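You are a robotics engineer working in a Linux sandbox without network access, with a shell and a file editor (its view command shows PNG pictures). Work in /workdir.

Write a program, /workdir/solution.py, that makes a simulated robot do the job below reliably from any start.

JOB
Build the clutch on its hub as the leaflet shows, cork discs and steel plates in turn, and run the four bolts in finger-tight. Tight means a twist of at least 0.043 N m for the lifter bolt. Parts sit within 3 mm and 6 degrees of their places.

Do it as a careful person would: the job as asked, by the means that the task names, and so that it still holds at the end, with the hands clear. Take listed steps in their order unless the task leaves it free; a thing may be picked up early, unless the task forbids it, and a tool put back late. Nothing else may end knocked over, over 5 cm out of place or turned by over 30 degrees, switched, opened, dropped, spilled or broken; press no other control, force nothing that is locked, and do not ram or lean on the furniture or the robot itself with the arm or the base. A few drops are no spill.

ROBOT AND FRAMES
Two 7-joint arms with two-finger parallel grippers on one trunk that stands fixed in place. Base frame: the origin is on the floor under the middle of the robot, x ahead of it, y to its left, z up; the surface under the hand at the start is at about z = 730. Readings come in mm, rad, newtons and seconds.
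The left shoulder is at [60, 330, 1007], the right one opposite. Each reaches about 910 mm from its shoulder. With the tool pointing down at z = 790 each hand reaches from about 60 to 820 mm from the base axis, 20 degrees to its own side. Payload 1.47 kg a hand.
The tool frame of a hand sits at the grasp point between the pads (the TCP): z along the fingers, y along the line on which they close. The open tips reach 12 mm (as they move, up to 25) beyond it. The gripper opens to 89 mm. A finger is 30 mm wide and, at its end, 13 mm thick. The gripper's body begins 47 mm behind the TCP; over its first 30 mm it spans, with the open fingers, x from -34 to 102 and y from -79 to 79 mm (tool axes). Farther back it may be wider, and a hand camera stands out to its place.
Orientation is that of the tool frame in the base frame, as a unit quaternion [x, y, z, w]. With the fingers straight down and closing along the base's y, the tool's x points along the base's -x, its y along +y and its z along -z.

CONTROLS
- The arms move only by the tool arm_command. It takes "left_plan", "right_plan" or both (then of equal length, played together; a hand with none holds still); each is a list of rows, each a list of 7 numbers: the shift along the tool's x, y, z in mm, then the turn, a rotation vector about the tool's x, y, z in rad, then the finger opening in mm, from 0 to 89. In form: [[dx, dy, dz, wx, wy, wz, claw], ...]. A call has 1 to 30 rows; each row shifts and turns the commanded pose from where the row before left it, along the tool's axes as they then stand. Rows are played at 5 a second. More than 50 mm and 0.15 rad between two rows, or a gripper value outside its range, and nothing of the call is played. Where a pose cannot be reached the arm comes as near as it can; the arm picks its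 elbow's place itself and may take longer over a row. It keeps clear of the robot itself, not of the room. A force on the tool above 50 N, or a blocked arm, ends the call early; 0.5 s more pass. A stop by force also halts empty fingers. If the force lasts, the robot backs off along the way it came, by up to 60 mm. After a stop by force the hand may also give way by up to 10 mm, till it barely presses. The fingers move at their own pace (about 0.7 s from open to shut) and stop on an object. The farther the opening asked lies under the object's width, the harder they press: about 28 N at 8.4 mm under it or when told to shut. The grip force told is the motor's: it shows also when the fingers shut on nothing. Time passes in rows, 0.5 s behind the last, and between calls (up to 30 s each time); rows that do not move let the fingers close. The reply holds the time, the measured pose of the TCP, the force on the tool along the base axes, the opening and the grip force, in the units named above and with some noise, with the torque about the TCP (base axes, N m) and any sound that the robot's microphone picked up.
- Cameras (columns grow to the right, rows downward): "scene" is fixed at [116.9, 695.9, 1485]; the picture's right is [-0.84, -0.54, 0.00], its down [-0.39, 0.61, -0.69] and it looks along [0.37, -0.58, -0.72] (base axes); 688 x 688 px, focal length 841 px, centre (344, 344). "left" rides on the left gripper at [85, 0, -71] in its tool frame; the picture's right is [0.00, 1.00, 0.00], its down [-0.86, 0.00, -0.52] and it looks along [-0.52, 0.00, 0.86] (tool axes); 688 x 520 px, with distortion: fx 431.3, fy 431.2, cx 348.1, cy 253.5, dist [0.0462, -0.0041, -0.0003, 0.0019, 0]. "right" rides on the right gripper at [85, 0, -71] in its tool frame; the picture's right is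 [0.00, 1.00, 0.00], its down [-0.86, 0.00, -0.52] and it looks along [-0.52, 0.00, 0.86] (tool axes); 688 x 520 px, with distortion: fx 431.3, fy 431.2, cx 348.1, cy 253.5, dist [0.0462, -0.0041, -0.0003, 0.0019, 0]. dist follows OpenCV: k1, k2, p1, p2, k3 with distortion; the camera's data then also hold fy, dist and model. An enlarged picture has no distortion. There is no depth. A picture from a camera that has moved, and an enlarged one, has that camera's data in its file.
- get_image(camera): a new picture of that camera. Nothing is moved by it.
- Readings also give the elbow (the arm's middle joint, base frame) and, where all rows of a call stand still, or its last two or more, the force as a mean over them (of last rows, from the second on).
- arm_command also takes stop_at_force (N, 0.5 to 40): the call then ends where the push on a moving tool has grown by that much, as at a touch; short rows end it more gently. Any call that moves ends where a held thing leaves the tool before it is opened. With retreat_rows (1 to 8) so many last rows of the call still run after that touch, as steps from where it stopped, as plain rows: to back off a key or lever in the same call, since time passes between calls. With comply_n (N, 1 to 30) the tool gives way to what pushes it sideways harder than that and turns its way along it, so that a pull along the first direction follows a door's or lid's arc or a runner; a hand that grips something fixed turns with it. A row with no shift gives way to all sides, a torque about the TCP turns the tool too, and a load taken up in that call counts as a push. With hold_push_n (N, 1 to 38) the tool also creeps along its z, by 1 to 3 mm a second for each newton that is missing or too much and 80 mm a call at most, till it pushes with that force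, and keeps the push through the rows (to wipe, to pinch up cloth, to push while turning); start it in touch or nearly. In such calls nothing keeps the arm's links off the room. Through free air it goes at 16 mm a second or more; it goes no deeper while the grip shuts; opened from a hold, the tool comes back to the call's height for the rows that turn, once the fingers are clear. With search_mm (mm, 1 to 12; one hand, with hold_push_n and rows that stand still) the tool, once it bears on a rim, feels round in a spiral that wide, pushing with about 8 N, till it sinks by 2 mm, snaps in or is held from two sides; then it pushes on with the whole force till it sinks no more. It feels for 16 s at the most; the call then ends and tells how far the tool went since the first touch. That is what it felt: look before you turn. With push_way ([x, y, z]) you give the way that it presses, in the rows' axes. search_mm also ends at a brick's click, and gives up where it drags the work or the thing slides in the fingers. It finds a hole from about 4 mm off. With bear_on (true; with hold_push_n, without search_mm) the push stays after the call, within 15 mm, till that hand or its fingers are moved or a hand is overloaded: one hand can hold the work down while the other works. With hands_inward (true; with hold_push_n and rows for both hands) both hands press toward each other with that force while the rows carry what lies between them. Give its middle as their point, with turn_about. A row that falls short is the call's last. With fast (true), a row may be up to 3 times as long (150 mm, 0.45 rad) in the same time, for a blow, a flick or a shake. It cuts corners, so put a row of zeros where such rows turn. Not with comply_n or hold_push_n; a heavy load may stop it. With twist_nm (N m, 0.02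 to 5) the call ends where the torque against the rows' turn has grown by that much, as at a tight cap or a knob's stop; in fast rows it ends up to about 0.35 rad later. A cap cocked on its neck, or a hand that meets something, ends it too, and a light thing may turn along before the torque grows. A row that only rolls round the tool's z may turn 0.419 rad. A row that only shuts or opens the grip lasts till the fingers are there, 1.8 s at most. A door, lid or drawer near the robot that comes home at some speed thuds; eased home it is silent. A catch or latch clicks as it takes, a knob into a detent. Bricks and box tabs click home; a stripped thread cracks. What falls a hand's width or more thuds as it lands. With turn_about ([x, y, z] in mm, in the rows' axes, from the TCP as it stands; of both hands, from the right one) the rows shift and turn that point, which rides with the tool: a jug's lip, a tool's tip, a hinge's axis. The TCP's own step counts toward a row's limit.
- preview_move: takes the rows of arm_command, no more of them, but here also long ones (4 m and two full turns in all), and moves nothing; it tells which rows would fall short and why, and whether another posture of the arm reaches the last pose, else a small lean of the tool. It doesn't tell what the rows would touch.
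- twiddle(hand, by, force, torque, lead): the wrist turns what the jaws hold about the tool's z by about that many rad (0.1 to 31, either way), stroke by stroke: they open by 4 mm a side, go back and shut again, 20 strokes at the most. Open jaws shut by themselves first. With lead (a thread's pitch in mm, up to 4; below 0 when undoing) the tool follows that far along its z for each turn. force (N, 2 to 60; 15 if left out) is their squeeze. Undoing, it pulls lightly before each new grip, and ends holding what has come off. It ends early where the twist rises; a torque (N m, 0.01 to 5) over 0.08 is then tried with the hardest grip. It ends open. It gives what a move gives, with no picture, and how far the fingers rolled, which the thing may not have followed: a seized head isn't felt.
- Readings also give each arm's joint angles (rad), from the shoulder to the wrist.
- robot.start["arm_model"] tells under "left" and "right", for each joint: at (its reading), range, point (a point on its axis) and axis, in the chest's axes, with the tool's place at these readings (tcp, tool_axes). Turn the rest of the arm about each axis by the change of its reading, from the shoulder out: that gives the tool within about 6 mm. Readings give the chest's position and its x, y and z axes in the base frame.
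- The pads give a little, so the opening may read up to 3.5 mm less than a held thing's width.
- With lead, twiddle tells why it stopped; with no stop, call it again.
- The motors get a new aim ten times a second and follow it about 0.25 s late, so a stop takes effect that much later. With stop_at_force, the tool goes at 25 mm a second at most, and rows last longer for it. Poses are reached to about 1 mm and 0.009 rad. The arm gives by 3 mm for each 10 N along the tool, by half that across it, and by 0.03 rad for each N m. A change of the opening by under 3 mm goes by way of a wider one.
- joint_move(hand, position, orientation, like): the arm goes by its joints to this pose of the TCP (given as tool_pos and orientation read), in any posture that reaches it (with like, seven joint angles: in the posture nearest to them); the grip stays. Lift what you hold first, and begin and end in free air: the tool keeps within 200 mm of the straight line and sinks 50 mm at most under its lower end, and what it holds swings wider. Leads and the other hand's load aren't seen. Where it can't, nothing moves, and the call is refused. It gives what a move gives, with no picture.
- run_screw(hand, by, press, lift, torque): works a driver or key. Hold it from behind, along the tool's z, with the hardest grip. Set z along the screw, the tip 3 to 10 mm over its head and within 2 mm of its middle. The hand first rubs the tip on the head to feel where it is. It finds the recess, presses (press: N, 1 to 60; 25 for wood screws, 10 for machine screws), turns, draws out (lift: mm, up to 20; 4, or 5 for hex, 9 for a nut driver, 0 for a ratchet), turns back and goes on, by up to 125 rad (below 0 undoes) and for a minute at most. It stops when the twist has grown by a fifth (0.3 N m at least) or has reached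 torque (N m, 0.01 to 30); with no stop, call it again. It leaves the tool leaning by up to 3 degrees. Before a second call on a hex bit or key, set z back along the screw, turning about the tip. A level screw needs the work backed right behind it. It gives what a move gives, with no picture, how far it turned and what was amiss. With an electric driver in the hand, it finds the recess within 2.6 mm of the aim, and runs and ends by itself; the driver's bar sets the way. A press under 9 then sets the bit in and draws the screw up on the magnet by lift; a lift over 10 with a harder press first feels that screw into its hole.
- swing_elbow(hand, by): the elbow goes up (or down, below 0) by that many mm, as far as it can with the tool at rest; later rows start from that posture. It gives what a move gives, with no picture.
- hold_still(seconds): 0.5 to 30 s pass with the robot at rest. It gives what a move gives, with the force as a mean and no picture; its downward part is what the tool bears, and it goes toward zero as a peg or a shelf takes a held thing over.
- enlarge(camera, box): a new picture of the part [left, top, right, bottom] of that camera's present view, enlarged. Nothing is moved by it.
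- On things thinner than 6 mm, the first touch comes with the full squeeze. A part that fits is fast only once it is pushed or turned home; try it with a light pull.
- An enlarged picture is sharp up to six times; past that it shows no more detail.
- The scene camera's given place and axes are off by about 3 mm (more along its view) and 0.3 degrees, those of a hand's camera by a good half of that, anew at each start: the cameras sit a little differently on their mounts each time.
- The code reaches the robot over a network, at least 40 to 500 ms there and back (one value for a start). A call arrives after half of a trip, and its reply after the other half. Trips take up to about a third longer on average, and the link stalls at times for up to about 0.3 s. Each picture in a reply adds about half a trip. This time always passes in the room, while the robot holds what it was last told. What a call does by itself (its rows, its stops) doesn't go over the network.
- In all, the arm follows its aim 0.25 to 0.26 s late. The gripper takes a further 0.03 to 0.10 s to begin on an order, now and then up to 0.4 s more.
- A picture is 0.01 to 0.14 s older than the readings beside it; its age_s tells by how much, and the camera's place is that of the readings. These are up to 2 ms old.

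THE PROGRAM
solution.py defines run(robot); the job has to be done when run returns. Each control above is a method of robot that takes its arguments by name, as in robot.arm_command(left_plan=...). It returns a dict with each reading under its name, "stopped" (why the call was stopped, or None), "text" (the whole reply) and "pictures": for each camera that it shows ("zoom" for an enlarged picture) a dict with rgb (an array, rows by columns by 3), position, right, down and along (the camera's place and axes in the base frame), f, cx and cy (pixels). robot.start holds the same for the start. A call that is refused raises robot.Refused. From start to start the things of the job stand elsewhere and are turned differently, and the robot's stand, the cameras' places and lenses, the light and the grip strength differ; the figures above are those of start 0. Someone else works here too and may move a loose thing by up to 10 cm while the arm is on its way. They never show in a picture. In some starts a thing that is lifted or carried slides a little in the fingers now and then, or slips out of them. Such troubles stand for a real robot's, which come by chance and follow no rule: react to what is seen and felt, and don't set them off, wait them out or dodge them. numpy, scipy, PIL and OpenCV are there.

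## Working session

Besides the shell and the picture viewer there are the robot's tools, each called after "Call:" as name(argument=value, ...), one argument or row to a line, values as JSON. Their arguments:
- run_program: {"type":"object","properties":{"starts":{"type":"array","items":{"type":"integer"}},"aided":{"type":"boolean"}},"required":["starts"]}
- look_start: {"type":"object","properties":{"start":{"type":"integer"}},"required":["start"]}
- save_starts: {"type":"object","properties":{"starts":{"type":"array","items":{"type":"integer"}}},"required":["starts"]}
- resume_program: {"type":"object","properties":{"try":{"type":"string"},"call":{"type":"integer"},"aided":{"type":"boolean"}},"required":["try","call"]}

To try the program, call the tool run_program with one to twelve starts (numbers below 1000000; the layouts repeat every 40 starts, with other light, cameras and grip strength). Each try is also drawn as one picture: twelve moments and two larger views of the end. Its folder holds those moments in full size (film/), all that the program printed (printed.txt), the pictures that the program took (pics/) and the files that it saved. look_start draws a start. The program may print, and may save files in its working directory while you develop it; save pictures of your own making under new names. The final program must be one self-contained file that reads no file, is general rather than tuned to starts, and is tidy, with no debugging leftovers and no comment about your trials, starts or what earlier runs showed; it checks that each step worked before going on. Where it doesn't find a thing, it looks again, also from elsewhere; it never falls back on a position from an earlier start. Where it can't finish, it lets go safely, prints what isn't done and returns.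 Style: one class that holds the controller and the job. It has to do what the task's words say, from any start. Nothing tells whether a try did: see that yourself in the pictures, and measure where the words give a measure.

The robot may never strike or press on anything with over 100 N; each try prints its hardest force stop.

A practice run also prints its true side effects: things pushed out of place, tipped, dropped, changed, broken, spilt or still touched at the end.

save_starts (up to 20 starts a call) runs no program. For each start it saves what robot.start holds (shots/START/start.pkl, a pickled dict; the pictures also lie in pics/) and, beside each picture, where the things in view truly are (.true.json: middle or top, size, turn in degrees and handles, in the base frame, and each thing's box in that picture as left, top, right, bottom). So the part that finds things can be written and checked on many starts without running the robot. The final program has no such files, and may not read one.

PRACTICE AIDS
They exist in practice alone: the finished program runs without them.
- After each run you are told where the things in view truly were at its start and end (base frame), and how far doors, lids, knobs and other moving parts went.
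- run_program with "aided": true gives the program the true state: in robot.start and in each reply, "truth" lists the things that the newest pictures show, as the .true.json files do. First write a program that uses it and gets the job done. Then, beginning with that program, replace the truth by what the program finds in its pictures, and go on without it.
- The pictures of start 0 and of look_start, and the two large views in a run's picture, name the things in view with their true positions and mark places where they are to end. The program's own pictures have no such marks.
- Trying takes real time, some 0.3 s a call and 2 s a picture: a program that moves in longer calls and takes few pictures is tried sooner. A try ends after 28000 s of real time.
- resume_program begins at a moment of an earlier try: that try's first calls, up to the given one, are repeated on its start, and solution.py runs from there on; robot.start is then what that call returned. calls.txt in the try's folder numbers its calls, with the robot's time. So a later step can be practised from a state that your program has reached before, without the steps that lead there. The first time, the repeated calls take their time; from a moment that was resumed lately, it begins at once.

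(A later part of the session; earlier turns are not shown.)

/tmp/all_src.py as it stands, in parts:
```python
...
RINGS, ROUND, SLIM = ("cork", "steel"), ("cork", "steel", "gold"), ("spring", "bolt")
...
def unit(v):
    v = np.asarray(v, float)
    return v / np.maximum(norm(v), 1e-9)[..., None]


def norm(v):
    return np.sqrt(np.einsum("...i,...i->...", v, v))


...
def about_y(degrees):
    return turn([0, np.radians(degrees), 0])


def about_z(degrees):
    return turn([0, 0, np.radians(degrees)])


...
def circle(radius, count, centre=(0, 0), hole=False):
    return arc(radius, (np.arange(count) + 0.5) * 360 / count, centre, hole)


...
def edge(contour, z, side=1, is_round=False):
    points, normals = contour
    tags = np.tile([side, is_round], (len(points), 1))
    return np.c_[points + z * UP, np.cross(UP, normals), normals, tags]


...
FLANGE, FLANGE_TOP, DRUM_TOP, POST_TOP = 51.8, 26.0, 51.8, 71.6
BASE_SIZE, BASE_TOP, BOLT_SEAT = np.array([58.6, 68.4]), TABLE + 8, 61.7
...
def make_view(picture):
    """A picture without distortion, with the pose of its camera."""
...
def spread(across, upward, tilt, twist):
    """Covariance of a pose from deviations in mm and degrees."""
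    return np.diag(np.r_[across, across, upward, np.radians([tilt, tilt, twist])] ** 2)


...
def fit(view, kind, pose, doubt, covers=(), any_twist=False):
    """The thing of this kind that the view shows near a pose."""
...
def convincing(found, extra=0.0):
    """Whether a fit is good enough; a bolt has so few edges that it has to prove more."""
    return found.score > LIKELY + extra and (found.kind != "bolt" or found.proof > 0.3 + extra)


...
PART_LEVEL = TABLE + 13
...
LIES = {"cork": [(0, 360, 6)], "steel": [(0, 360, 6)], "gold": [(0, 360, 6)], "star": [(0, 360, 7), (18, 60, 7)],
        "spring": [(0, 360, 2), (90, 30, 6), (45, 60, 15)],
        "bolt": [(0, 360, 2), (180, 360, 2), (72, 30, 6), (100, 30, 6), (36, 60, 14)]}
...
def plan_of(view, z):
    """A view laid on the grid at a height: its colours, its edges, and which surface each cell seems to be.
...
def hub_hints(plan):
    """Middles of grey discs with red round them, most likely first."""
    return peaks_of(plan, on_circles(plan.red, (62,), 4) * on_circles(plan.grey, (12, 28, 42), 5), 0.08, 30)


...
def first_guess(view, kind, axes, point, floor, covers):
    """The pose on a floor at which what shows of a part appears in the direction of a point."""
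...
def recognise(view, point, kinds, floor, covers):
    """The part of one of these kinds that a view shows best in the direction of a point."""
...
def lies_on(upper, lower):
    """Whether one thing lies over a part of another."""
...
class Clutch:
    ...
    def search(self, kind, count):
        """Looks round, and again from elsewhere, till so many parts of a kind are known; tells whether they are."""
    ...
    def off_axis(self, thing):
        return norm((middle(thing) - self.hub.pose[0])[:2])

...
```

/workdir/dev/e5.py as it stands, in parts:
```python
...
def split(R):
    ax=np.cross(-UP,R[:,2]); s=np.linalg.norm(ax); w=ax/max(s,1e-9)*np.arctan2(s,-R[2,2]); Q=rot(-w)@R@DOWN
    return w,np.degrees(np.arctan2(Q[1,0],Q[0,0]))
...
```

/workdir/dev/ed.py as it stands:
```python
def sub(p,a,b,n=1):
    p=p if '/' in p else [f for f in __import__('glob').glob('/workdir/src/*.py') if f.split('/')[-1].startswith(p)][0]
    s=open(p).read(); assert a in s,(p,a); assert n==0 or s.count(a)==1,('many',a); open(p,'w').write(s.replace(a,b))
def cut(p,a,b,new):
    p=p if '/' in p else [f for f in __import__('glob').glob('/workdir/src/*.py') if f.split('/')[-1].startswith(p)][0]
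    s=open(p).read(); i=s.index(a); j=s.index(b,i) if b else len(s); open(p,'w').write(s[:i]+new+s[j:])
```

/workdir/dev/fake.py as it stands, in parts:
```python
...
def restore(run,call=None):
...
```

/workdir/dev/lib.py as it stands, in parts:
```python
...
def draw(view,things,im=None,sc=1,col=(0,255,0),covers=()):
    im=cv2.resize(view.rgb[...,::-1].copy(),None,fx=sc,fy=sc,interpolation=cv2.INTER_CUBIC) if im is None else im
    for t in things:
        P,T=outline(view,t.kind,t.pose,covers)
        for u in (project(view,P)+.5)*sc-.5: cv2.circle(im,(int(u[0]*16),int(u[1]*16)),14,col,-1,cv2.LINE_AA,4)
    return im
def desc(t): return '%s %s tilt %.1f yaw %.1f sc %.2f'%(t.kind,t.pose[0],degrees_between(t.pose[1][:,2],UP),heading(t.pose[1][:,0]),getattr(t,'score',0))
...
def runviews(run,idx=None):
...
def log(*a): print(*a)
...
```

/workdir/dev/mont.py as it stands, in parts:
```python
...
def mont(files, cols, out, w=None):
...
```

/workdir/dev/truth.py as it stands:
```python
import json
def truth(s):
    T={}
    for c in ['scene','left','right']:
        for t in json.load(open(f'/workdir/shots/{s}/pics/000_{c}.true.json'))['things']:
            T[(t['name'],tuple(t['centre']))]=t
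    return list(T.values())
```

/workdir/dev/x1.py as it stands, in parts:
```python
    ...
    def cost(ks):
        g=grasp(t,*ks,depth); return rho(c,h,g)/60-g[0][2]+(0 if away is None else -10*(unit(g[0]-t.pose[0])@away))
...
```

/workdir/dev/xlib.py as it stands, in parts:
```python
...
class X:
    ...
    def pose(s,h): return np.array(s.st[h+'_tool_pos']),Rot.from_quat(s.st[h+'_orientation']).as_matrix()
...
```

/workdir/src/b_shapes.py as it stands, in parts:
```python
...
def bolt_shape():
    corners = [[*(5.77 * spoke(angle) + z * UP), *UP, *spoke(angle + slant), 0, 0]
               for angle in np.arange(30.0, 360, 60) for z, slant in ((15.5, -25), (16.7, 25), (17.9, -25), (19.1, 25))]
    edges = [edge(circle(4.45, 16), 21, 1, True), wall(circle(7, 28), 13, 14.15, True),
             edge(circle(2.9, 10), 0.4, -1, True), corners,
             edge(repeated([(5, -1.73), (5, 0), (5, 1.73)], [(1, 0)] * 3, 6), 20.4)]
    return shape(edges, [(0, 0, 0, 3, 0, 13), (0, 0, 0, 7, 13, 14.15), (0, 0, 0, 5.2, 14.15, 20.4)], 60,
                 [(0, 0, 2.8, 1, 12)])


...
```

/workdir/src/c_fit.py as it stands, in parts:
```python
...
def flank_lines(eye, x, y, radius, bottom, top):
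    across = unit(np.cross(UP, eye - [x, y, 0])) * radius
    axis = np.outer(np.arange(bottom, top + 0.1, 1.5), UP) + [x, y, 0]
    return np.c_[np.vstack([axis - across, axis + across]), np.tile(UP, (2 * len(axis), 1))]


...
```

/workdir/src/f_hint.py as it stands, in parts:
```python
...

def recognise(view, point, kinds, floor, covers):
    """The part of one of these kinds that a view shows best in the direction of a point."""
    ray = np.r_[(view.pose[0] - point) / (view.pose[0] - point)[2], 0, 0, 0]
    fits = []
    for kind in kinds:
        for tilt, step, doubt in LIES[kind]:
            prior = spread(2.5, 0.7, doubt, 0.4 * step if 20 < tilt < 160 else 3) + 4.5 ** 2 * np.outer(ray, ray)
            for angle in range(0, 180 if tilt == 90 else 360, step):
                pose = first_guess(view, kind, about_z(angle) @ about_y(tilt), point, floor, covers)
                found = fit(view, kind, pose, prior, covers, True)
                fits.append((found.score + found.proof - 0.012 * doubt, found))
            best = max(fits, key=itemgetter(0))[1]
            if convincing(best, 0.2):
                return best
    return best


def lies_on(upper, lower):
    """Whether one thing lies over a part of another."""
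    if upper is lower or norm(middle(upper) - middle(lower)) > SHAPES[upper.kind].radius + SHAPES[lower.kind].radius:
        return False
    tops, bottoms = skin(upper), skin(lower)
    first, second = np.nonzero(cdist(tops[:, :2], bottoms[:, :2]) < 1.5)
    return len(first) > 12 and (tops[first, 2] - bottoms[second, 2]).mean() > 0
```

View /workdir/view/a.png

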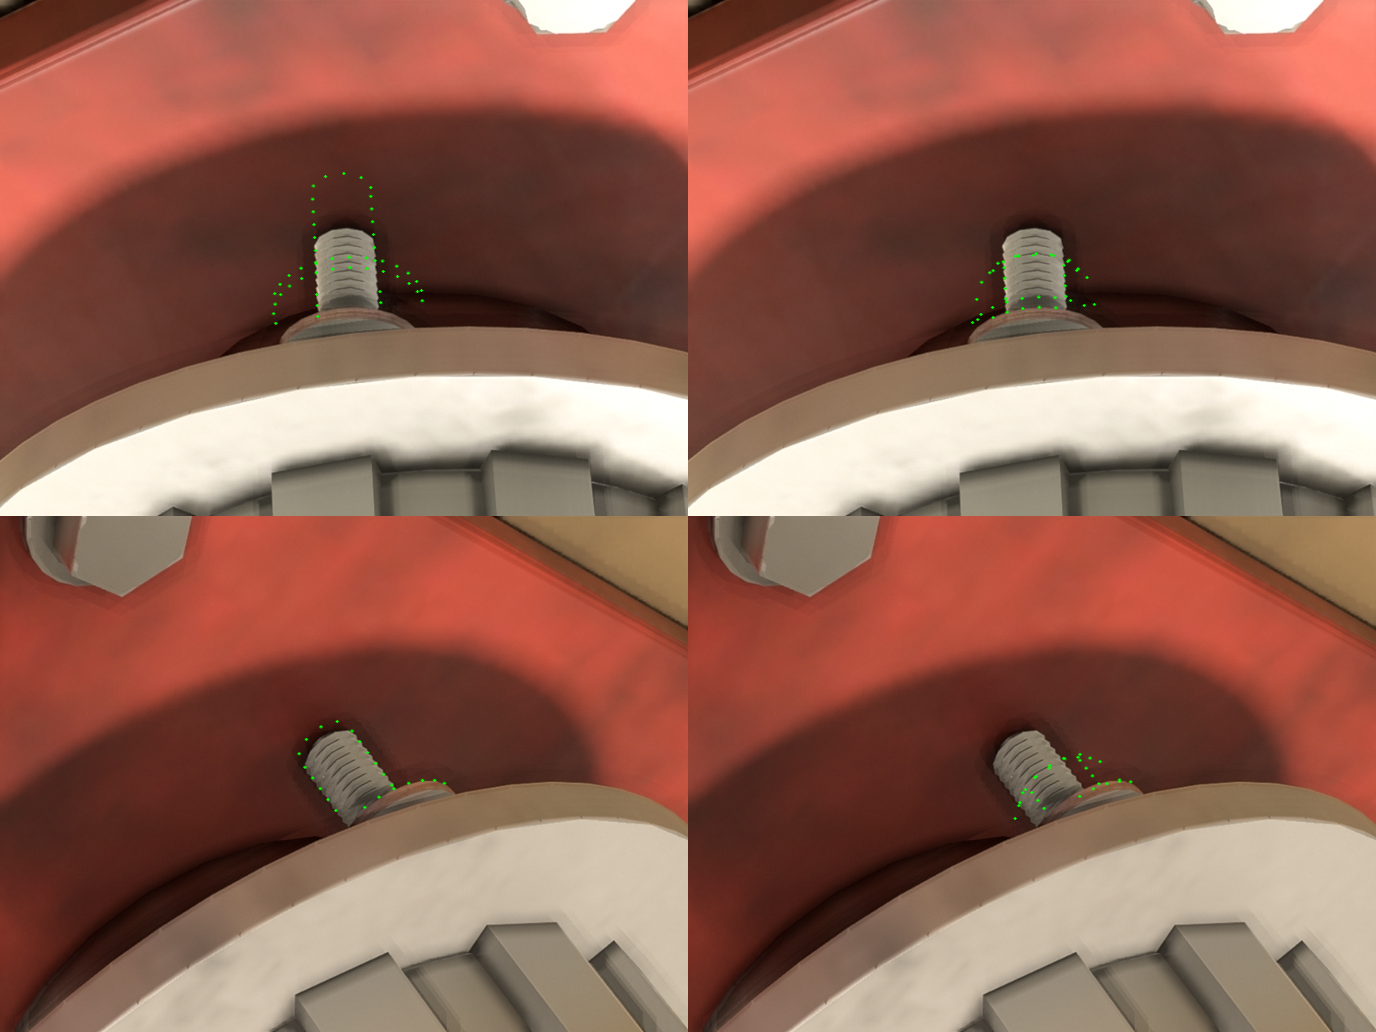

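```bash
cd /workdir/dev; cp -r ../src ../src_bak_1930; python3 - <<'EOF'
from ed import *
cut('f_hint','def recognise(','def lies_on(','''def recognise(view, point, kinds, floor, covers):
    """The part of one of these kinds that a view shows best in the direction of a point; the covers begin with the hub."""
    ray = np.r_[(view.pose[0] - point) / (view.pose[0] - point)[2], 0, 0, 0]
    sheltered = kinds[0] in SLIM and norm((point - covers[0].pose[0])[:2]) < FLANGE
    fits = []
    for kind in kinds:
        for tilt, step, doubt in LIES[kind]:
            prior = spread(2.5, 0.7, doubt, 0.4 * step if 20 < tilt < 160 else 3) + 4.5 ** 2 * np.outer(ray, ray)
            for angle, deeper in product(range(0, 180 if tilt == 90 else 360, step), (0, 3, 6, 9) if sheltered and not tilt else (0,)):
                origin, axes = first_guess(view, kind, about_z(angle) @ about_y(tilt), point, floor, covers)
                guess = (origin - deeper * unit(ray[:3] * [1, 1, 0]), axes)
                found = fit(view, kind, guess, spread(1.8, 1, doubt, 3) if deeper else prior, covers, True)
                fits.append((found.score + found.proof - 0.012 * doubt - 0.25 * (sheltered and tilt > 0), found))
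            best = max(fits, key=itemgetter(0))[1]
            if convincing(best, 0.2):
                return best
    return best


''')
sub('b_shapes',"edge(circle(2.9, 10), 0.4, -1, True)","edge(circle(2.8, 14), 0.4, -1, True)")
sub('c_fit',"np.arange(bottom, top + 0.1, 1.5)","np.arange(bottom, top + 0.1, radius / 4 + 0.3)")
EOF
cat > under.py <<'EOF'
from fake import *
import re
ims=[]
for run in sorted(glob.glob('/workdir/runs/058_*')+glob.glob('/workdir/runs/060_*')):
    run=run.split('/')[-1]; c=None
    for L in open(f'/workdir/runs/{run}/log.txt'):
        if 'STEP 0' in L: break
        m=re.match(r'\[(\d+)/(\d+)\]   hint (bolt|spring) \[([^\]]*)\]',L)
        if not m: continue
        c=c or restore(run,200)
        point=np.r_[np.array(m[4].split(),float),PART_LEVEL]
        if norm((point-c.hub.pose[0])[:2])>FLANGE: continue
        v=runviews(run,[int(m[2])])[int(m[2])]; t0=time.time()
        f=recognise(v,point,(m[3],),BASE_TOP,[c.hub])
        print(run,m[2],L.split('proof')[1].strip()[:75],'->',desc(f)[len(m[3]):],'%.2f r %.0f'%(f.proof,c.off_axis(f)),convincing(f,.06),'%.1fs'%(time.time()-t0))
        if m[3]=='bolt': ims.append(draw(v,[f],covers=[c.hub],col=(0,255,0) if convincing(f,.06) else (0,0,255)))
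mont(ims,6,'/workdir/view/a.png',330)
EOF
python3 under.py
```

```text
058_start45 83 0.04 bolt [ 414.68 -122.46  760.6 ] tilt 178.8 yaw -162.3 sc 0.27 ->  [ 414.49 -116.65  738.01] tilt 0.5 yaw 0.0 sc 0.17 0.06 r 45 False 3.1s
058_start45 87 0.09 bolt [436.12 -18.48 749.09] tilt 105.9 yaw 55.8 sc 0.33 ->  [429.96 -29.92 738.32] tilt 1.2 yaw 0.0 sc 0.19 0.02 r 45 False 2.4s
058_start47 76 0.17 bolt [516.01 -78.82 747.21] tilt 91.1 yaw -27.8 sc 0.32 ->  [524.03 -66.63 739.76] tilt 1.3 yaw 12.5 sc 0.49 0.39 r 45 True 2.3s
058_start50 59 0.00 spring [394.85 -36.67 741.41] tilt 6.5 yaw 60.4 sc 0.00 ->  [392.88 -36.81 738.  ] tilt 0.0 yaw 0.0 sc 0.00 0.00 r 40 False 0.1s
058_start50 71 0.72 spring [393.01 -37.56 738.6 ] tilt 0.3 yaw -0.1 sc 0.84 ->  [393.37 -38.   738.31] tilt 0.4 yaw 14.9 sc 0.77 0.67 r 39 True 0.2s
058_start50 72 0.71 spring [335.5  -85.6  738.93] tilt 0.8 yaw -30.1 sc 0.78 ->  [335.42 -85.12 739.23] tilt 0.7 yaw -30.1 sc 0.78 0.71 r 46 True 0.6s
058_start51 76 0.76 spring [381.64 -35.56 738.98] tilt 0.3 yaw -0.1 sc 0.85 ->  [381.56 -35.46 739.06] tilt 0.3 yaw -0.1 sc 0.84 0.73 r 40 True 0.7s
058_start51 81 0.74 bolt [ 394.11 -117.67  741.06] tilt 2.3 yaw 22.5 sc 0.84 ->  [ 394.8  -116.78  740.51] tilt 1.6 yaw -20.0 sc 0.88 0.72 r 44 True 0.7s
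058_start51 86 0.01 bolt [ 368.19 -125.64  739.05] tilt 0.6 yaw 10.0 sc 0.05 ->  [ 367.86 -127.17  738.89] tilt 0.6 yaw -0.0 sc 0.06 0.02 r 54 False 2.0s
058_start54 92 0.01 bolt [ 417.11 -173.15  738.  ] tilt 0.3 yaw -27.4 sc 0.03 ->  [ 414.09 -177.87  739.3 ] tilt 0.6 yaw -0.0 sc 0.04 0.02 r 55 False 2.0s
058_start56 67 0.71 spring [286.65 -14.33 736.78] tilt 0.2 yaw -89.8 sc 0.86 ->  [287.52 -17.33 740.81] tilt 0.4 yaw 90.0 sc 0.80 0.68 r 43 True 0.8s
058_start57 73 0.63 spring [374.15 -31.86 740.71] tilt 0.4 yaw 14.9 sc 0.73 ->  [374.15 -31.87 740.74] tilt 0.9 yaw -15.1 sc 0.79 0.63 r 43 True 0.8s
058_start58 101 0.36 bolt [ 385.09 -107.76  747.15] tilt 95.3 yaw 173.6 sc 0.47 ->  [ 402.04 -104.75  739.43] tilt 1.0 yaw -17.5 sc 0.63 0.55 r 37 True 0.6s
058_start59 79 0.66 spring [ 502.78 -105.63  737.73] tilt 0.2 yaw -135.0 sc 0.81 ->  [ 503.15 -105.65  744.53] tilt 56.1 yaw 148.4 sc 0.70 0.51 r 41 True 1.3s
058_start59 85 0.01 bolt [ 471.54 -126.08  739.21] tilt 0.5 yaw -17.5 sc 0.03 ->  [ 472.97 -127.6   739.67] tilt 0.8 yaw -0.0 sc 0.06 0.02 r 53 False 1.9s
060_start41 81 0.63 spring [508.23  14.21 740.07] tilt 1.3 yaw -0.2 sc 0.83 ->  [522.22   3.38 737.56] tilt 0.6 yaw 135.1 sc 0.71 0.51 r 30 True 0.9s
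060_start41 87 0.39 bolt [519.54 -57.32 763.39] tilt 179.7 yaw -179.9 sc 0.56 ->  [517.01 -61.91 740.28] tilt 2.6 yaw -10.0 sc 0.68 0.63 r 39 True 0.6s
060_start43 69 0.74 bolt [ 399.38 -113.18  740.68] tilt 1.8 yaw 12.5 sc 0.78 ->  [ 399.34 -113.22  740.78] tilt 1.3 yaw -27.5 sc 0.79 0.70 r 43 True 0.8s
060_start46 71 0.72 spring [545.79 -60.07 738.76] tilt 0.2 yaw 134.9 sc 0.81 ->  [545.14 -60.92 739.34] tilt 0.5 yaw 120.0 sc 0.81 0.70 r 39 True 0.4s
060_start46 72 0.23 bolt [516.14 -62.29 745.93] tilt 100.2 yaw -73.1 sc 0.33 ->  [500.11 -53.5  740.52] tilt 2.6 yaw 12.5 sc 0.70 0.62 r 41 True 0.5s
060_start48 82 0.75 bolt [ 392.05 -172.41  738.47] tilt 0.5 yaw 20.5 sc 0.83 ->  [ 392.68 -171.46  737.96] tilt 0.9 yaw 20.6 sc 0.80 0.68 r 49 True 0.7s
060_start48 88 0.04 bolt [ 386.55 -166.49  746.61] tilt 70.6 yaw 173.9 sc 0.13 ->  [ 368.13 -178.88  738.83] tilt 0.5 yaw -0.0 sc 0.03 0.01 r 56 False 1.9s
060_start49 63 0.40 spring [410.07   9.22 740.08] tilt 0.2 yaw -60.0 sc 0.64 ->  [407.37  13.89 745.16] tilt 0.4 yaw -30.0 sc 0.58 0.44 r 45 True 3.0s
060_start49 64 0.42 spring [450.81   6.58 740.51] tilt 1.1 yaw -105.2 sc 0.66 ->  [453.06   3.82 737.48] tilt 0.5 yaw 135.0 sc 0.49 0.37 r 37 True 1.9s
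060_start52 54 0.57 bolt [ 508.22 -135.61  738.07] tilt 0.3 yaw -11.9 sc 0.72 ->  [ 508.03 -135.64  737.78] tilt 0.6 yaw -11.8 sc 0.76 0.59 r 48 True 0.8s
060_start53 74 0.56 spring [ 416.41 -159.87  739.23] tilt 0.7 yaw 15.0 sc 0.73 ->  [ 415.36 -161.85  741.02] tilt 0.4 yaw 29.9 sc 0.72 0.60 r 40 True 0.7s
060_start55 86 0.26 bolt [473.85 -18.21 747.67] tilt 98.4 yaw -109.7 sc 0.57 ->  [465.49 -11.87 739.21] tilt 0.3 yaw 25.0 sc 0.49 0.44 r 38 True 3.5s
060_start55 90 0.38 bolt [463.87 -12.99 763.35] tilt 179.7 yaw -169.8 sc 0.55 ->  [465.53  -9.25 738.87] tilt 0.6 yaw 2.5 sc 0.72 0.60 r 39 True 0.6s
060_start61 62 0.59 spring [493.44 -41.15 740.11] tilt 0.4 yaw -0.1 sc 0.70 ->  [488.28 -49.77 745.64] tilt 90.0 yaw -47.6 sc 0.34 0.01 r 38 False 0.4s
```

View /workdir/view/a.png

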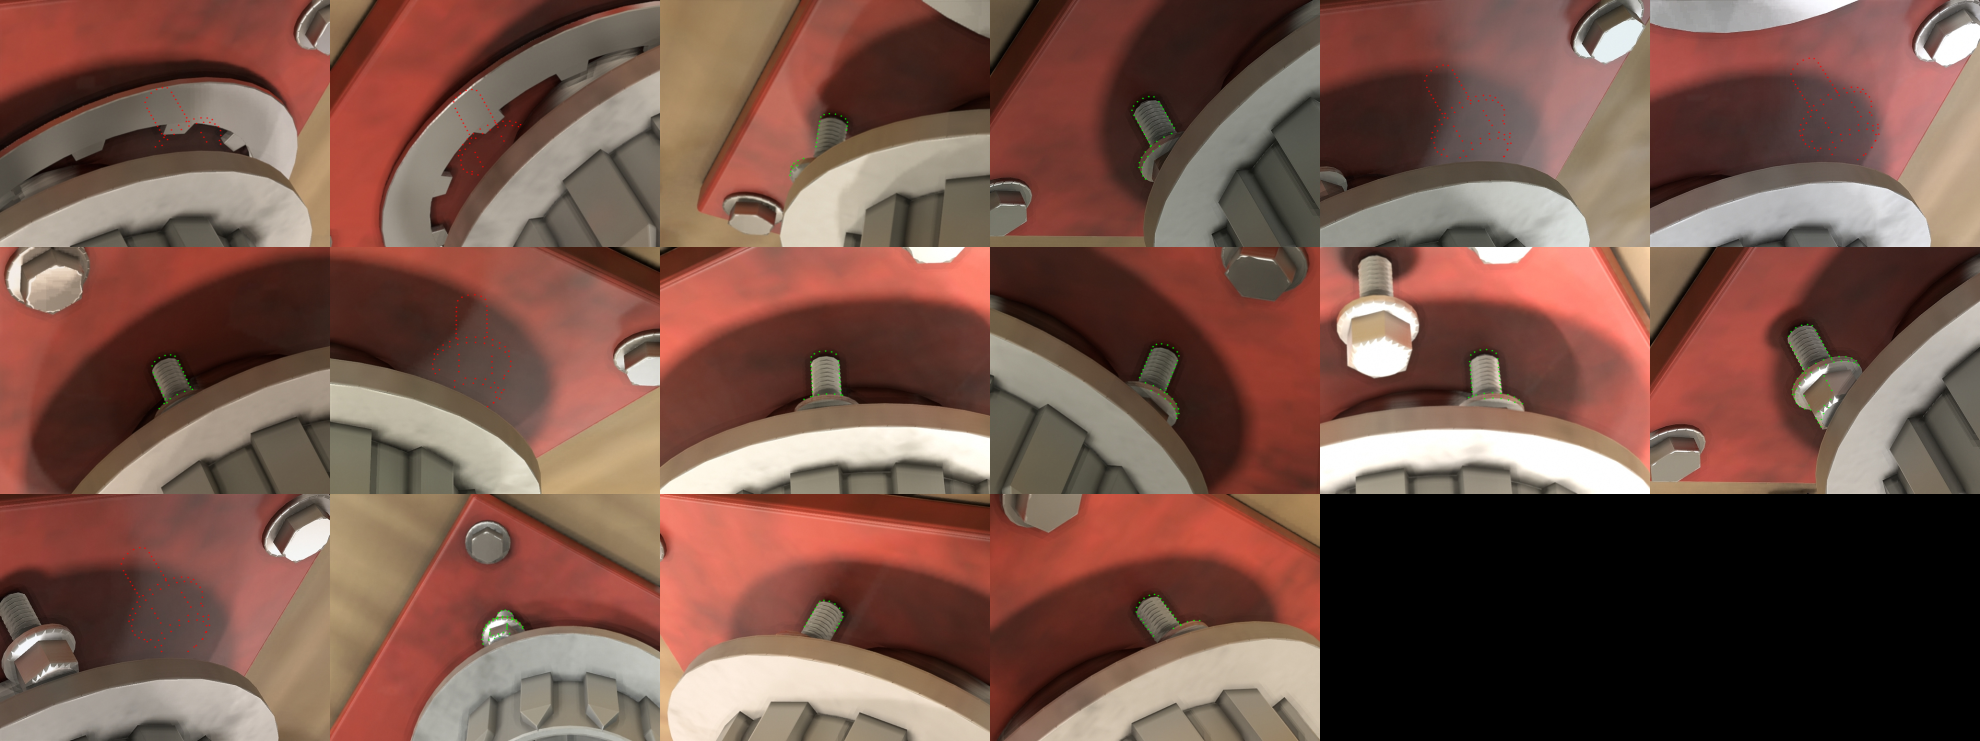

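```bash
cd /workdir/dev; python3 - <<'EOF'
from ed import *
sub('f_hint','sheltered = kinds[0] in SLIM and','sheltered = kinds[0] == "bolt" and')
sub('b_shapes',"edge(circle(2.8, 14), 0.4, -1, True)","edge(circle(2.8, 14), 0.9, -1, True)")
sub('c_fit',"radius / 4 + 0.3)","1.0 if radius < 4 else 1.5)")
EOF
python3 under.py | cut -c1-12,12-16,88-; grep LOOSE ../runs/058_start45/log.txt | cut -c1-140; grep "hub hub" ../runs/058_start45/log.txt | head -1;  python3 - <<'EOF'
from fake import *
import truth
for t in truth.truth(5): print(t['name'],t['centre'],t.get('tilt'))
ims=[v.rgb[...,::-1] for v in runviews('058_start45',[3,4,79,80,84]).values()]
ims.append(cv2.imread('/workdir/shots/5/pics/000_scene.png'))
mont(ims,3,'/workdir/view/a.png',600)
EOF
```

```text
058_start45 83 0413.12 -115.88  738.65] tilt 0.6 yaw 0.0 sc 0.23 0.04 r 45 False 2.6s
058_start45 87 0 -30.59 736.89] tilt 1.9 yaw 0.0 sc 0.24 0.07 r 45 False 2.4s
058_start47 76 0 -66.84 740.25] tilt 0.7 yaw 15.0 sc 0.52 0.47 r 45 True 2.8s
058_start50 59 0 -36.81 738.  ] tilt 0.0 yaw 0.0 sc 0.00 0.00 r 40 False 0.3s
058_start50 71 0 -37.25 738.95] tilt 0.6 yaw 14.9 sc 0.78 0.72 r 39 True 0.2s
058_start50 72 05 -85.94 738.78] tilt 0.3 yaw -15.1 sc 0.75 0.60 r 46 True 0.2s
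058_start51 76 0 -35.43 739.08] tilt 0.4 yaw -0.1 sc 0.85 0.74 r 40 True 0.3s
058_start51 81 009 -115.07  739.32] tilt 0.9 yaw 10.0 sc 0.84 0.78 r 43 True 0.7s
058_start51 86 055 -123.33  738.82] tilt 0.4 yaw -0.0 sc 0.06 0.02 r 50 False 2.0s
058_start54 92 0.7  -176.36  738.69] tilt 0.3 yaw 0.0 sc 0.04 0.02 r 54 False 2.1s
058_start56 67 01 -17.27 740.84] tilt 0.4 yaw 90.0 sc 0.80 0.68 r 43 True 0.3s
058_start57 73 0 -32.01 740.62] tilt 0.9 yaw -15.1 sc 0.78 0.63 r 43 True 0.2s
058_start58 101 02.8  -106.11  740.08] tilt 1.8 yaw -12.5 sc 0.72 0.61 r 39 True 0.5s
058_start59 79 0501.75 -106.16  743.93] tilt 35.1 yaw -175.0 sc 0.51 0.42 r 40 True 1.6s
058_start59 85 0.4  -126.43  739.58] tilt 0.4 yaw -0.0 sc 0.02 0.00 r 52 False 2.0s
060_start41 81 0  12.6  742.17] tilt 1.3 yaw -15.0 sc 0.72 0.56 r 43 True 0.2s
060_start41 87 078 -60.11 739.56] tilt 0.7 yaw 17.5 sc 0.77 0.64 r 37 True 0.6s
060_start43 69 088 -112.17  739.21] tilt 0.6 yaw 10.0 sc 0.72 0.59 r 41 True 0.6s
060_start46 71 07 -60.1  738.84] tilt 0.1 yaw 134.9 sc 0.81 0.74 r 39 True 0.3s
060_start46 72 08 -53.41 740.62] tilt 2.4 yaw -2.5 sc 0.78 0.68 r 41 True 0.6s
060_start48 82 066 -172.65  738.83] tilt 0.8 yaw 20.7 sc 0.81 0.68 r 49 True 0.8s
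060_start48 88 07.93 -178.63  738.8 ] tilt 0.6 yaw -0.0 sc 0.03 0.01 r 56 False 2.3s
060_start49 63 02  11.19 742.58] tilt 0.7 yaw -60.0 sc 0.63 0.45 r 42 True 0.2s
060_start49 64 095   5.9  739.16] tilt 0.1 yaw 135.0 sc 0.52 0.43 r 37 True 2.3s
060_start52 54 0.6  -135.41  738.41] tilt 0.7 yaw -11.9 sc 0.78 0.63 r 49 True 0.7s
060_start53 74 04.98 -162.61  741.51] tilt 0.9 yaw 29.9 sc 0.73 0.63 r 40 True 0.3s
060_start55 86 08 -12.23 739.32] tilt 0.4 yaw -27.5 sc 0.51 0.50 r 38 True 4.3s
060_start55 90 024 -10.06 738.31] tilt 0.5 yaw 2.5 sc 0.79 0.72 r 38 True 0.6s
060_start61 62 0 -35.42 743.62] tilt 61.7 yaw 152.1 sc 0.71 0.44 r 39 True 0.9s
[107/87] LOOSE [318.6  -39.08 740.84] bolt [318.63 -39.09 730.64] tilt 0.2 yaw -0.4 sc 0.58
[107/87] LOOSE [ 647.8  -255.73  739.87] bolt [ 647.81 -255.66  729.67] tilt 0.4 yaw -21.1 sc 0.55
[107/87] LOOSE [671.75  23.08 741.03] bolt [671.75  23.11 730.83] tilt 0.2 yaw -8.7 sc 0.64
[107/87] LOOSE [719.3  186.27 739.17] bolt [719.35 186.3  728.97] tilt 0.4 yaw -29.0 sc 0.62
[107/87] LOOSE [ 514.   -113.72  744.7 ] cork [ 514.07 -113.85  743.21] tilt 5.5 yaw -7.7 sc 0.67
[107/87] LOOSE [514.9  138.25 744.15] cork [514.91 138.27 742.65] tilt 0.7 yaw -13.2 sc 0.78
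[107/87] LOOSE [521.85 320.44 743.37] cork [521.83 320.11 741.91] tilt 12.5 yaw -12.9 sc 0.78
[107/87] LOOSE [404.58 369.58 738.45] cork [404.58 369.38 736.97] tilt 7.6 yaw -4.5 sc 0.79
[107/87] LOOSE [ 499.77 -281.63  748.43] gold [ 499.78 -281.63  742.23] tilt 0.1 yaw -34.2 sc 0.68
[107/87] LOOSE [ 649.57 -209.8   745.52] spring [ 652.   -209.57  734.8 ] tilt 12.8 yaw -133.9 sc 0.54
[107/87] LOOSE [610.91  16.13 744.61] spring [610.86  16.16 733.61] tilt 0.3 yaw -179.9 sc 0.66
[107/87] LOOSE [663.14 -57.72 746.47] spring [663.1  -57.5  735.47] tilt 1.2 yaw 30.0 sc 0.78
[107/87] LOOSE [627.17 -51.53 744.11] spring [627.23 -51.74 733.12] tilt 1.1 yaw 120.0 sc 0.74
[107/87] LOOSE [ 500.33 -280.88  742.64] star [ 500.32 -280.85  738.64] tilt 0.4 yaw -34.4 sc 0.47
[107/87] LOOSE [374.83  67.76 737.13] star [374.87  68.33 733.17] tilt 8.2 yaw -30.3 sc 0.80
[107/87] LOOSE [ 328.59 -239.58  736.12] steel [ 328.76 -239.58  735.13] tilt 9.8 yaw -15.3 sc 0.72
[107/87] LOOSE [ 614.32 -454.13  737.52] steel [ 614.18 -454.15  736.53] tilt 8.5 yaw 6.3 sc 0.75
[11/6] hub hub [429.63 -75.22 738.83] tilt 0.1 yaw -0.0 sc 0.76
cork clutch disc [404.0, 369.0, 738.0] 7
steel clutch plate [614.0, -454.0, 738.0] 8
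cork clutch disc [514.0, -113.0, 745.0] 5
steel clutch plate [328.0, -239.0, 738.0] 10
cork clutch disc [522.0, 321.0, 743.0] 12
steel clutch plate [419.0, -75.0, 742.0] 3
cork clutch disc [515.0, 136.0, 744.0] 0
gold pressure plate [500.0, -281.0, 749.0] 0
blue coil spring [611.0, 16.0, 747.0] 0
blue coil spring [663.0, -58.0, 747.0] 0
blue coil spring [651.0, -206.0, 741.0] 0
blue coil spring [627.0, -52.0, 747.0] 0
star plate [376.0, 67.0, 738.0] 8
lifter bolt [672.0, 23.0, 741.0] 0
lifter bolt [720.0, 184.0, 741.0] 0
lifter bolt [318.0, -39.0, 741.0] 0
```

View /workdir/view/a.png

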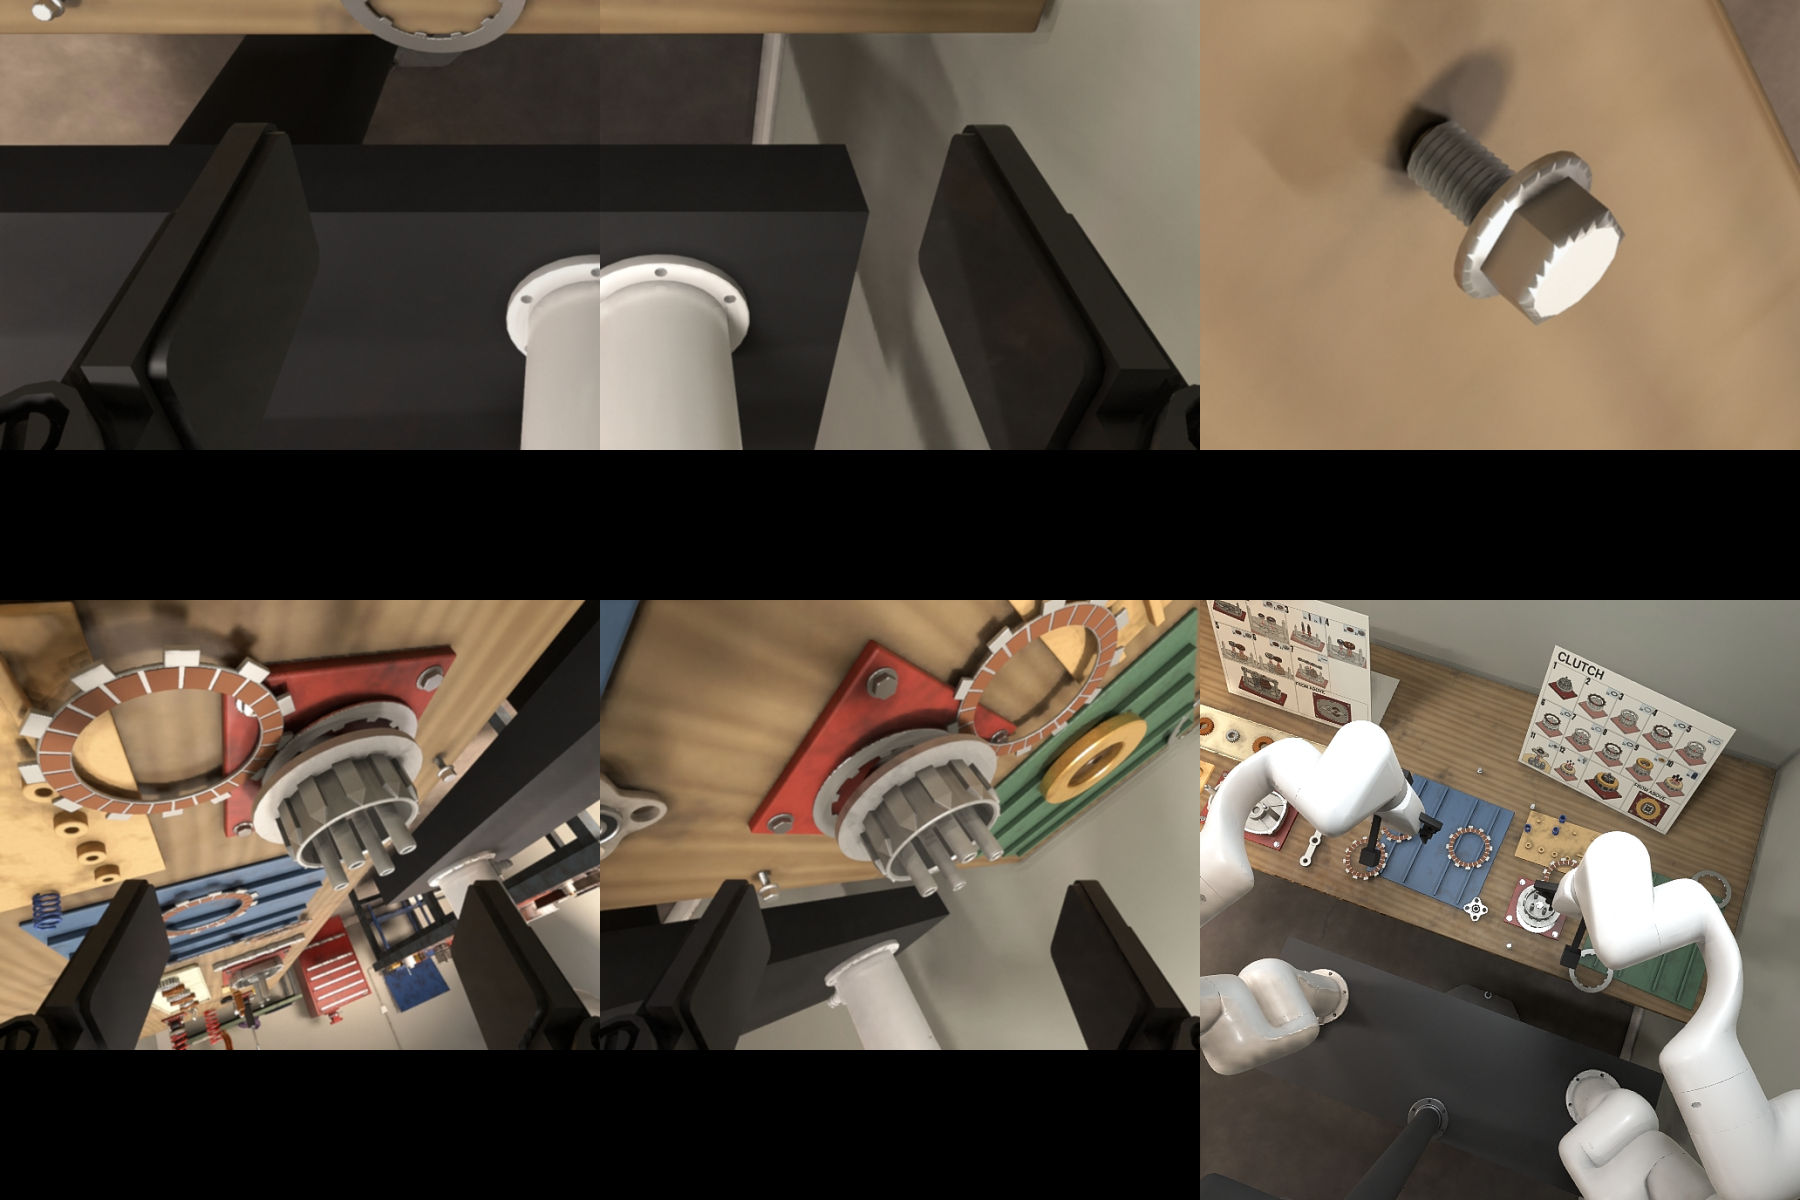

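```bash
cd /workdir/dev; python3 - <<'EOF'
from fake import *
import truth
H=pickle.load(open('hubs.pkl','rb')); print(type(H), list(H.items())[:2] if isinstance(H,dict) else H[:2])
from collections import Counter
for s in range(40):
    T=truth.truth(s); h=np.array(H[s]).ravel()[:2]
    out=[]
    for t in T:
        d=np.array(t['centre'][:2])-h
        k=t['name'].split()[0]; k={'blue':'spring','lifter':'bolt'}.get(k,k)
        if k in ('cork','steel','gold','star') and norm(d)<(100 if k!='star' else 80): out.append('%s(%d,%d,%d)r%d'%(k,*d,t['centre'][2],norm(d)))
    n=Counter(t['name'].split()[0] for t in T)
    print(s,h.round(),' '.join(out),'| missing',{k:v-n[k] for k,v in dict(cork=4,steel=3,gold=1,star=1,blue=4,lifter=4).items() if n[k]!=v})
EOF
```

```text
<class 'dict'> [(0, array([425.25, -25.04, 738.1 ])), (3, array([380.75, -79.42, 738.11]))]
0 [425. -25.] steel(-55,-81,738)r98 | missing {'lifter': 1}Traceback (most recent call last):
  File "<stdin>", line 6, in <module>
KeyError: 1
```

```bash
cd /workdir/dev; python3 - <<'EOF'
from fake import *
import truth,re
H=pickle.load(open('hubs.pkl','rb')); H={k:v[:2] for k,v in H.items()}
for run in sorted(glob.glob('/workdir/runs/05[5-9]_*')+glob.glob('/workdir/runs/060_*')):
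    s=int(run.split('start')[1])%40
    for L in open(run+'/log.txt'):
        m=re.search(r'\] hub hub \[([^\]]*)\]',L)
        if m: H[s]=np.array(m[1].split(),float)[:2]; break
from collections import Counter
for s in range(40):
    T=truth.truth(s)
    if s not in H:
        S=pickle.load(open(f'/workdir/shots/{s}/start.pkl','rb')); v=make_view(S['pictures']['scene'])
        import io,contextlib
        with contextlib.redirect_stdout(io.StringIO()): hs=hub_hints(plan_of(v,BASE_TOP+15))
        hs=[p for p in hs if -250<p[1]<60]
        if not hs: print(s,'no hub'); continue
        H[s]=hs[0][:2]
    h=H[s]; out=[]
    for t in T:
        d=np.array(t['centre'][:2])-h
        k=t['name'].split()[0]; k={'blue':'spring','lifter':'bolt'}.get(k,k)
        if norm(d)<dict(star=80,spring=66,bolt=66).get(k,105): out.append('%s(%d,%d,%d)r%d'%(k,*d,t['centre'][2],norm(d)))
        elif k in SLIM and t['tilt']>30: out.append('%sT%d(%d,%d)'%(k,t['tilt'],*d))
    n=Counter(t['name'].split()[0] for t in T)
    print(s,h.round(),' '.join(out),'| missing',{k:v-n[k] for k,v in dict(cork=4,steel=3,gold=1,star=1,blue=4,lifter=4).items() if n[k]!=v})
EOF
```

```text
Traceback (most recent call last):
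  File "<stdin>", line 6, in <module>
FileNotFoundError: [Errno 2] No such file or directory: '/workdir/runs/059_start0/log.txt'
```

```bash
cd /workdir/dev; cat > layouts.py <<'EOF'
from fake import *
import truth,re
H=pickle.load(open('hubs.pkl','rb')); H={k:v[:2] for k,v in H.items()}
for run in sorted(glob.glob('/workdir/runs/05[5-8]_*')+glob.glob('/workdir/runs/060_*')):
    s=int(run.split('start')[1])%40
    for L in open(run+'/log.txt'):
        m=re.search(r'\] hub hub \[([^\]]*)\]',L)
        if m: H[s]=np.array(m[1].split(),float)[:2]; break
from collections import Counter
for s in range(40):
    T=truth.truth(s)
    if s not in H:
        S=pickle.load(open(f'/workdir/shots/{s}/start.pkl','rb')); v=make_view(S['pictures']['scene'])
        import io,contextlib
        with contextlib.redirect_stdout(io.StringIO()): hs=hub_hints(plan_of(v,BASE_TOP+15))
        hs=[p for p in hs if -250<p[1]<60]
        if not hs: print(s,'no hub'); continue
        H[s]=hs[0][:2]
    h=H[s]; out=[]
    for t in T:
        d=np.array(t['centre'][:2])-h
        k=t['name'].split()[0]; k={'blue':'spring','lifter':'bolt'}.get(k,k)
        if norm(d)<dict(star=80,spring=66,bolt=66).get(k,105): out.append('%s(%d,%d,%d)r%d'%(k,*d,t['centre'][2],norm(d)))
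        elif k in SLIM and t['tilt']>30: out.append('%sT%d(%d,%d)'%(k,t['tilt'],*d))
    n=Counter(t['name'].split()[0] for t in T)
    print(s,h.round(),' '.join(out),'| missing',{k:v-n[k] for k,v in dict(cork=4,steel=3,gold=1,star=1,blue=4,lifter=4).items() if n[k]!=v})
EOF
python3 layouts.py
```

```text
0 [429. -24.] steel(-58,-82,738)r101 | missing {'lifter': 1}
1 [530. -25.] springT90(81,-54) spring(-19,39,749)r44 | missing {'lifter': 1}
2 [530. -25.] springT90(79,-8) boltT71(177,-110) | missing {'lifter': 1}
3 [380. -75.] steel(-35,76,737)r83 cork(-70,54,739)r88 boltT180(-37,-100) | missing {'lifter': 1}
4 [429. -24.]  | missing {'lifter': 1}
5 [430. -75.] cork(84,-37,745)r92 steel(-10,0,742)r10 | missing {'lifter': 1}
6 [529. -25.] springT90(-7,89) bolt(-23,-59,749)r64 | missing {'blue': 1, 'lifter': 1}
7 [479. -74.] steel(29,-90,744)r95 cork(-67,65,737)r94 spring(21,46,749)r50 | missing {'lifter': 1}
8 [ 380. -124.] springT90(81,-5) bolt(61,2,740)r61 | missing {'lifter': 1}
9 [430. -26.] steel(-37,-96,740)r103 springT90(76,40) spring(16,37,749)r40 spring(-22,40,749)r46 bolt(-54,-3,749)r54 | missing {'lifter': 1}
10 [380. -76.] spring(-45,-10,749)r46 spring(12,38,749)r40 | missing {'lifter': 1}
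11 [380. -76.] spring(2,38,749)r38 | missing {'lifter': 3}
12 [ 479. -174.] steel(-81,-22,740)r84 gold(-47,-82,750)r95 bolt(28,39,749)r48 | missing {'lifter': 1}
13 [ 431. -126.] springT90(245,80) spring(-13,-34,749)r36 | missing {'lifter': 1}
14 [ 430. -126.] springT90(87,0) spring(-43,41,749)r60 star(50,-20,742)r54 | missing {'lifter': 1}
15 [430. -25.]  | missing {'lifter': 1}
16 [329. -25.] steel(-43,-91,741)r101 springT90(115,-107) spring(-42,14,749)r45 | missing {'lifter': 1}
17 [379. -74.] spring(-4,41,749)r41 | missing {'steel': 1}
18 [380. -74.]  | missing {'lifter': 1}
19 [480. -75.] steel(-44,88,742)r98 springT90(83,-56) | missing {'blue': 1}
20 [ 329. -125.] springT90(78,28) bolt(37,-52,749)r64 boltT71(78,-73) | missing {'lifter': 1}
21 [530. -24.] spring(-33,-19,749)r38 | missing {'lifter': 1}
22 [380. -73.]  | missing {'lifter': 1}
23 [429. -24.] boltT180(-90,30) | missing {'lifter': 1}
24 [430. -25.] spring(-33,-39,749)r51 | missing {'lifter': 1}
25 [ 539. -135.] cork(-84,-22,739)r87 springT90(21,97) | missing {'lifter': 1}
26 [330. -26.] steel(-40,-69,736)r79 springT90(71,85) springT90(114,101) boltT100(164,-109) boltT71(260,-49) | missing {'lifter': 1}
27 [582. -68.] spring(2,-64,749)r64 | missing {'blue': 1}
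28 [529. -24.] springT90(86,-19) bolt(-41,1,749)r41 | missing {'lifter': 1}
29 [683. -77.]  | missing {'lifter': 1}
30 [377. -25.] steel(-76,-27,739)r80 | missing {'lifter': 1}
31 [ 433. -121.] spring(37,28,749)r47 spring(-34,23,749)r41 | missing {'lifter': 1}
32 [ 527. -130.] cork(-78,43,739)r89 boltT71(-107,-59) | missing {'blue': 1}
33 [ 719. -274.] springT90(-310,124) | missing {'blue': 2}
34 [431. -28.] cork(-48,70,737)r85 spring(-30,-30,749)r42 boltT71(148,134) boltT100(273,108) | missing {'blue': 1}
35 [530. -32.] cork(-46,80,737)r93 steel(-74,67,739)r100 springT90(119,-54) | missing {'lifter': 1}
36 [377. -73.] cork(54,78,738)r95 | missing {'lifter': 1}
37 [335. -27.] steel(1,-93,741)r93 steel(-26,-93,740)r97 | missing {'lifter': 1}
38 [324. -25.] bolt(-38,-12,749)r40 | missing {'lifter': 1}
39 [376. -76.] boltT71(13,83) bolt(8,42,749)r43 | missing {'blue': 1}
```

```bash
cd /workdir; diff -r src_bak_1930 src; ls runs | tail -3
```

```text
diff -r src_bak_1930/b_shapes.py src/b_shapes.py
78c78
<              edge(circle(2.9, 10), 0.4, -1, True), corners,
---
>              edge(circle(2.8, 14), 0.9, -1, True), corners,
diff -r src_bak_1930/c_fit.py src/c_fit.py
93c93
<     axis = np.outer(np.arange(bottom, top + 0.1, 1.5), UP) + [x, y, 0]
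---
>     axis = np.outer(np.arange(bottom, top + 0.1, 1.0 if radius < 4 else 1.5), UP) + [x, y, 0]
diff -r src_bak_1930/f_hint.py src/f_hint.py
145c145
<     """The part of one of these kinds that a view shows best in the direction of a point."""
---
>     """The part of one of these kinds that a view shows best in the direction of a point; the covers begin with the hub."""
146a147
>     sheltered = kinds[0] == "bolt" and norm((point - covers[0].pose[0])[:2]) < FLANGE
151,154c152,156
<             for angle in range(0, 180 if tilt == 90 else 360, step):
<                 pose = first_guess(view, kind, about_z(angle) @ about_y(tilt), point, floor, covers)
<                 found = fit(view, kind, pose, prior, covers, True)
<                 fits.append((found.score + found.proof - 0.012 * doubt, found))
---
>             for angle, deeper in product(range(0, 180 if tilt == 90 else 360, step), (0, 3, 6, 9) if sheltered and not tilt else (0,)):
>                 origin, axes = first_guess(view, kind, about_z(angle) @ about_y(tilt), point, floor, covers)
>                 guess = (origin - deeper * unit(ray[:3] * [1, 1, 0]), axes)
>                 found = fit(view, kind, guess, spread(1.8, 1, doubt, 3) if deeper else prior, covers, True)
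>                 fits.append((found.score + found.proof - 0.012 * doubt - 0.25 * (sheltered and tilt > 0), found))
060_start61
060_start63
061_start0
```

```bash
cd /workdir/dev; python3 - <<'EOF'
import glob,re,collections,numpy as np
D=collections.defaultdict(list)
for f in glob.glob('/workdir/runs/05[6-8]_*/log.txt')+glob.glob('/workdir/runs/060_*/log.txt'):
    g=None
    for L in open(f):
        m=re.search(r'grip \w+ (\w+) cost.*width ([\d.]+)',L)
        if m: g=(m[1],float(m[2]))
        m=re.search(r'  shut ([\d.]+)',L)
        if m and g: D[g].append((round(float(m[1])-g[1],1),f.split('/')[3][-2:]))
for k,v in sorted(D.items()):
    a=np.array([x for x,_ in v]); print(k,len(a),np.percentile(a,[5,50,90]).round(1),[x for x in v if abs(x[0])>0.9][:14])
EOF
```

```text
('bolt', 10.5) 11 [-0.7 -0.5 -0.3] []
('cork', 16.9) 55 [-1.   0.   0.7] [(2.6, '54'), (-1.1, 't1'), (-1.0, 't2'), (-1.0, 't0'), (-5.5, 't9'), (-5.6, 't9'), (2.7, '64'), (2.6, '64')]
('cork', 19.7) 39 [-0.3 -0.1  0.1] []
('cork', 19.700000000000003) 20 [-0.3 -0.2  0. ] []
('cork', 19.799999999999997) 30 [-0.7 -0.2  0. ] []
('gold', 23.7) 14 [-0.5 -0.1  0.2] []
('spring', 16.0) 56 [-0.6  0.   0.2] []
('star', 46.4) 10 [-8.   0.5  0.5] [(-8.1, '61'), (-7.8, '61')]
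('star', 59.6) 5 [-1.  -0.9 -0.8] [(-1.0, '52'), (-1.0, '52')]
('steel', 11.0) 47 [-0.3  2.6  3.1] [(2.7, '56'), (2.9, '50'), (3.2, '54'), (2.7, '59'), (2.1, '46'), (3.0, '46'), (3.2, '46'), (3.1, '46'), (3.0, '46'), (2.6, '46'), (2.9, '46'), (3.1, '46'), (2.8, '46'), (2.8, '46')]
('steel', 13.8) 39 [-0.8  0.3  2.2] [(1.8, '46'), (1.8, '46'), (2.2, '46'), (2.2, '46'), (2.2, '46'), (2.2, '46'), (2.1, '46'), (2.6, '46'), (1.7, '46'), (1.8, '46'), (-7.0, '46'), (-7.0, '46'), (2.2, '46'), (2.2, '46')]
('steel', 13.800000000000004) 10 [-0.   0.3  0.6] [(1.9, '50')]
```

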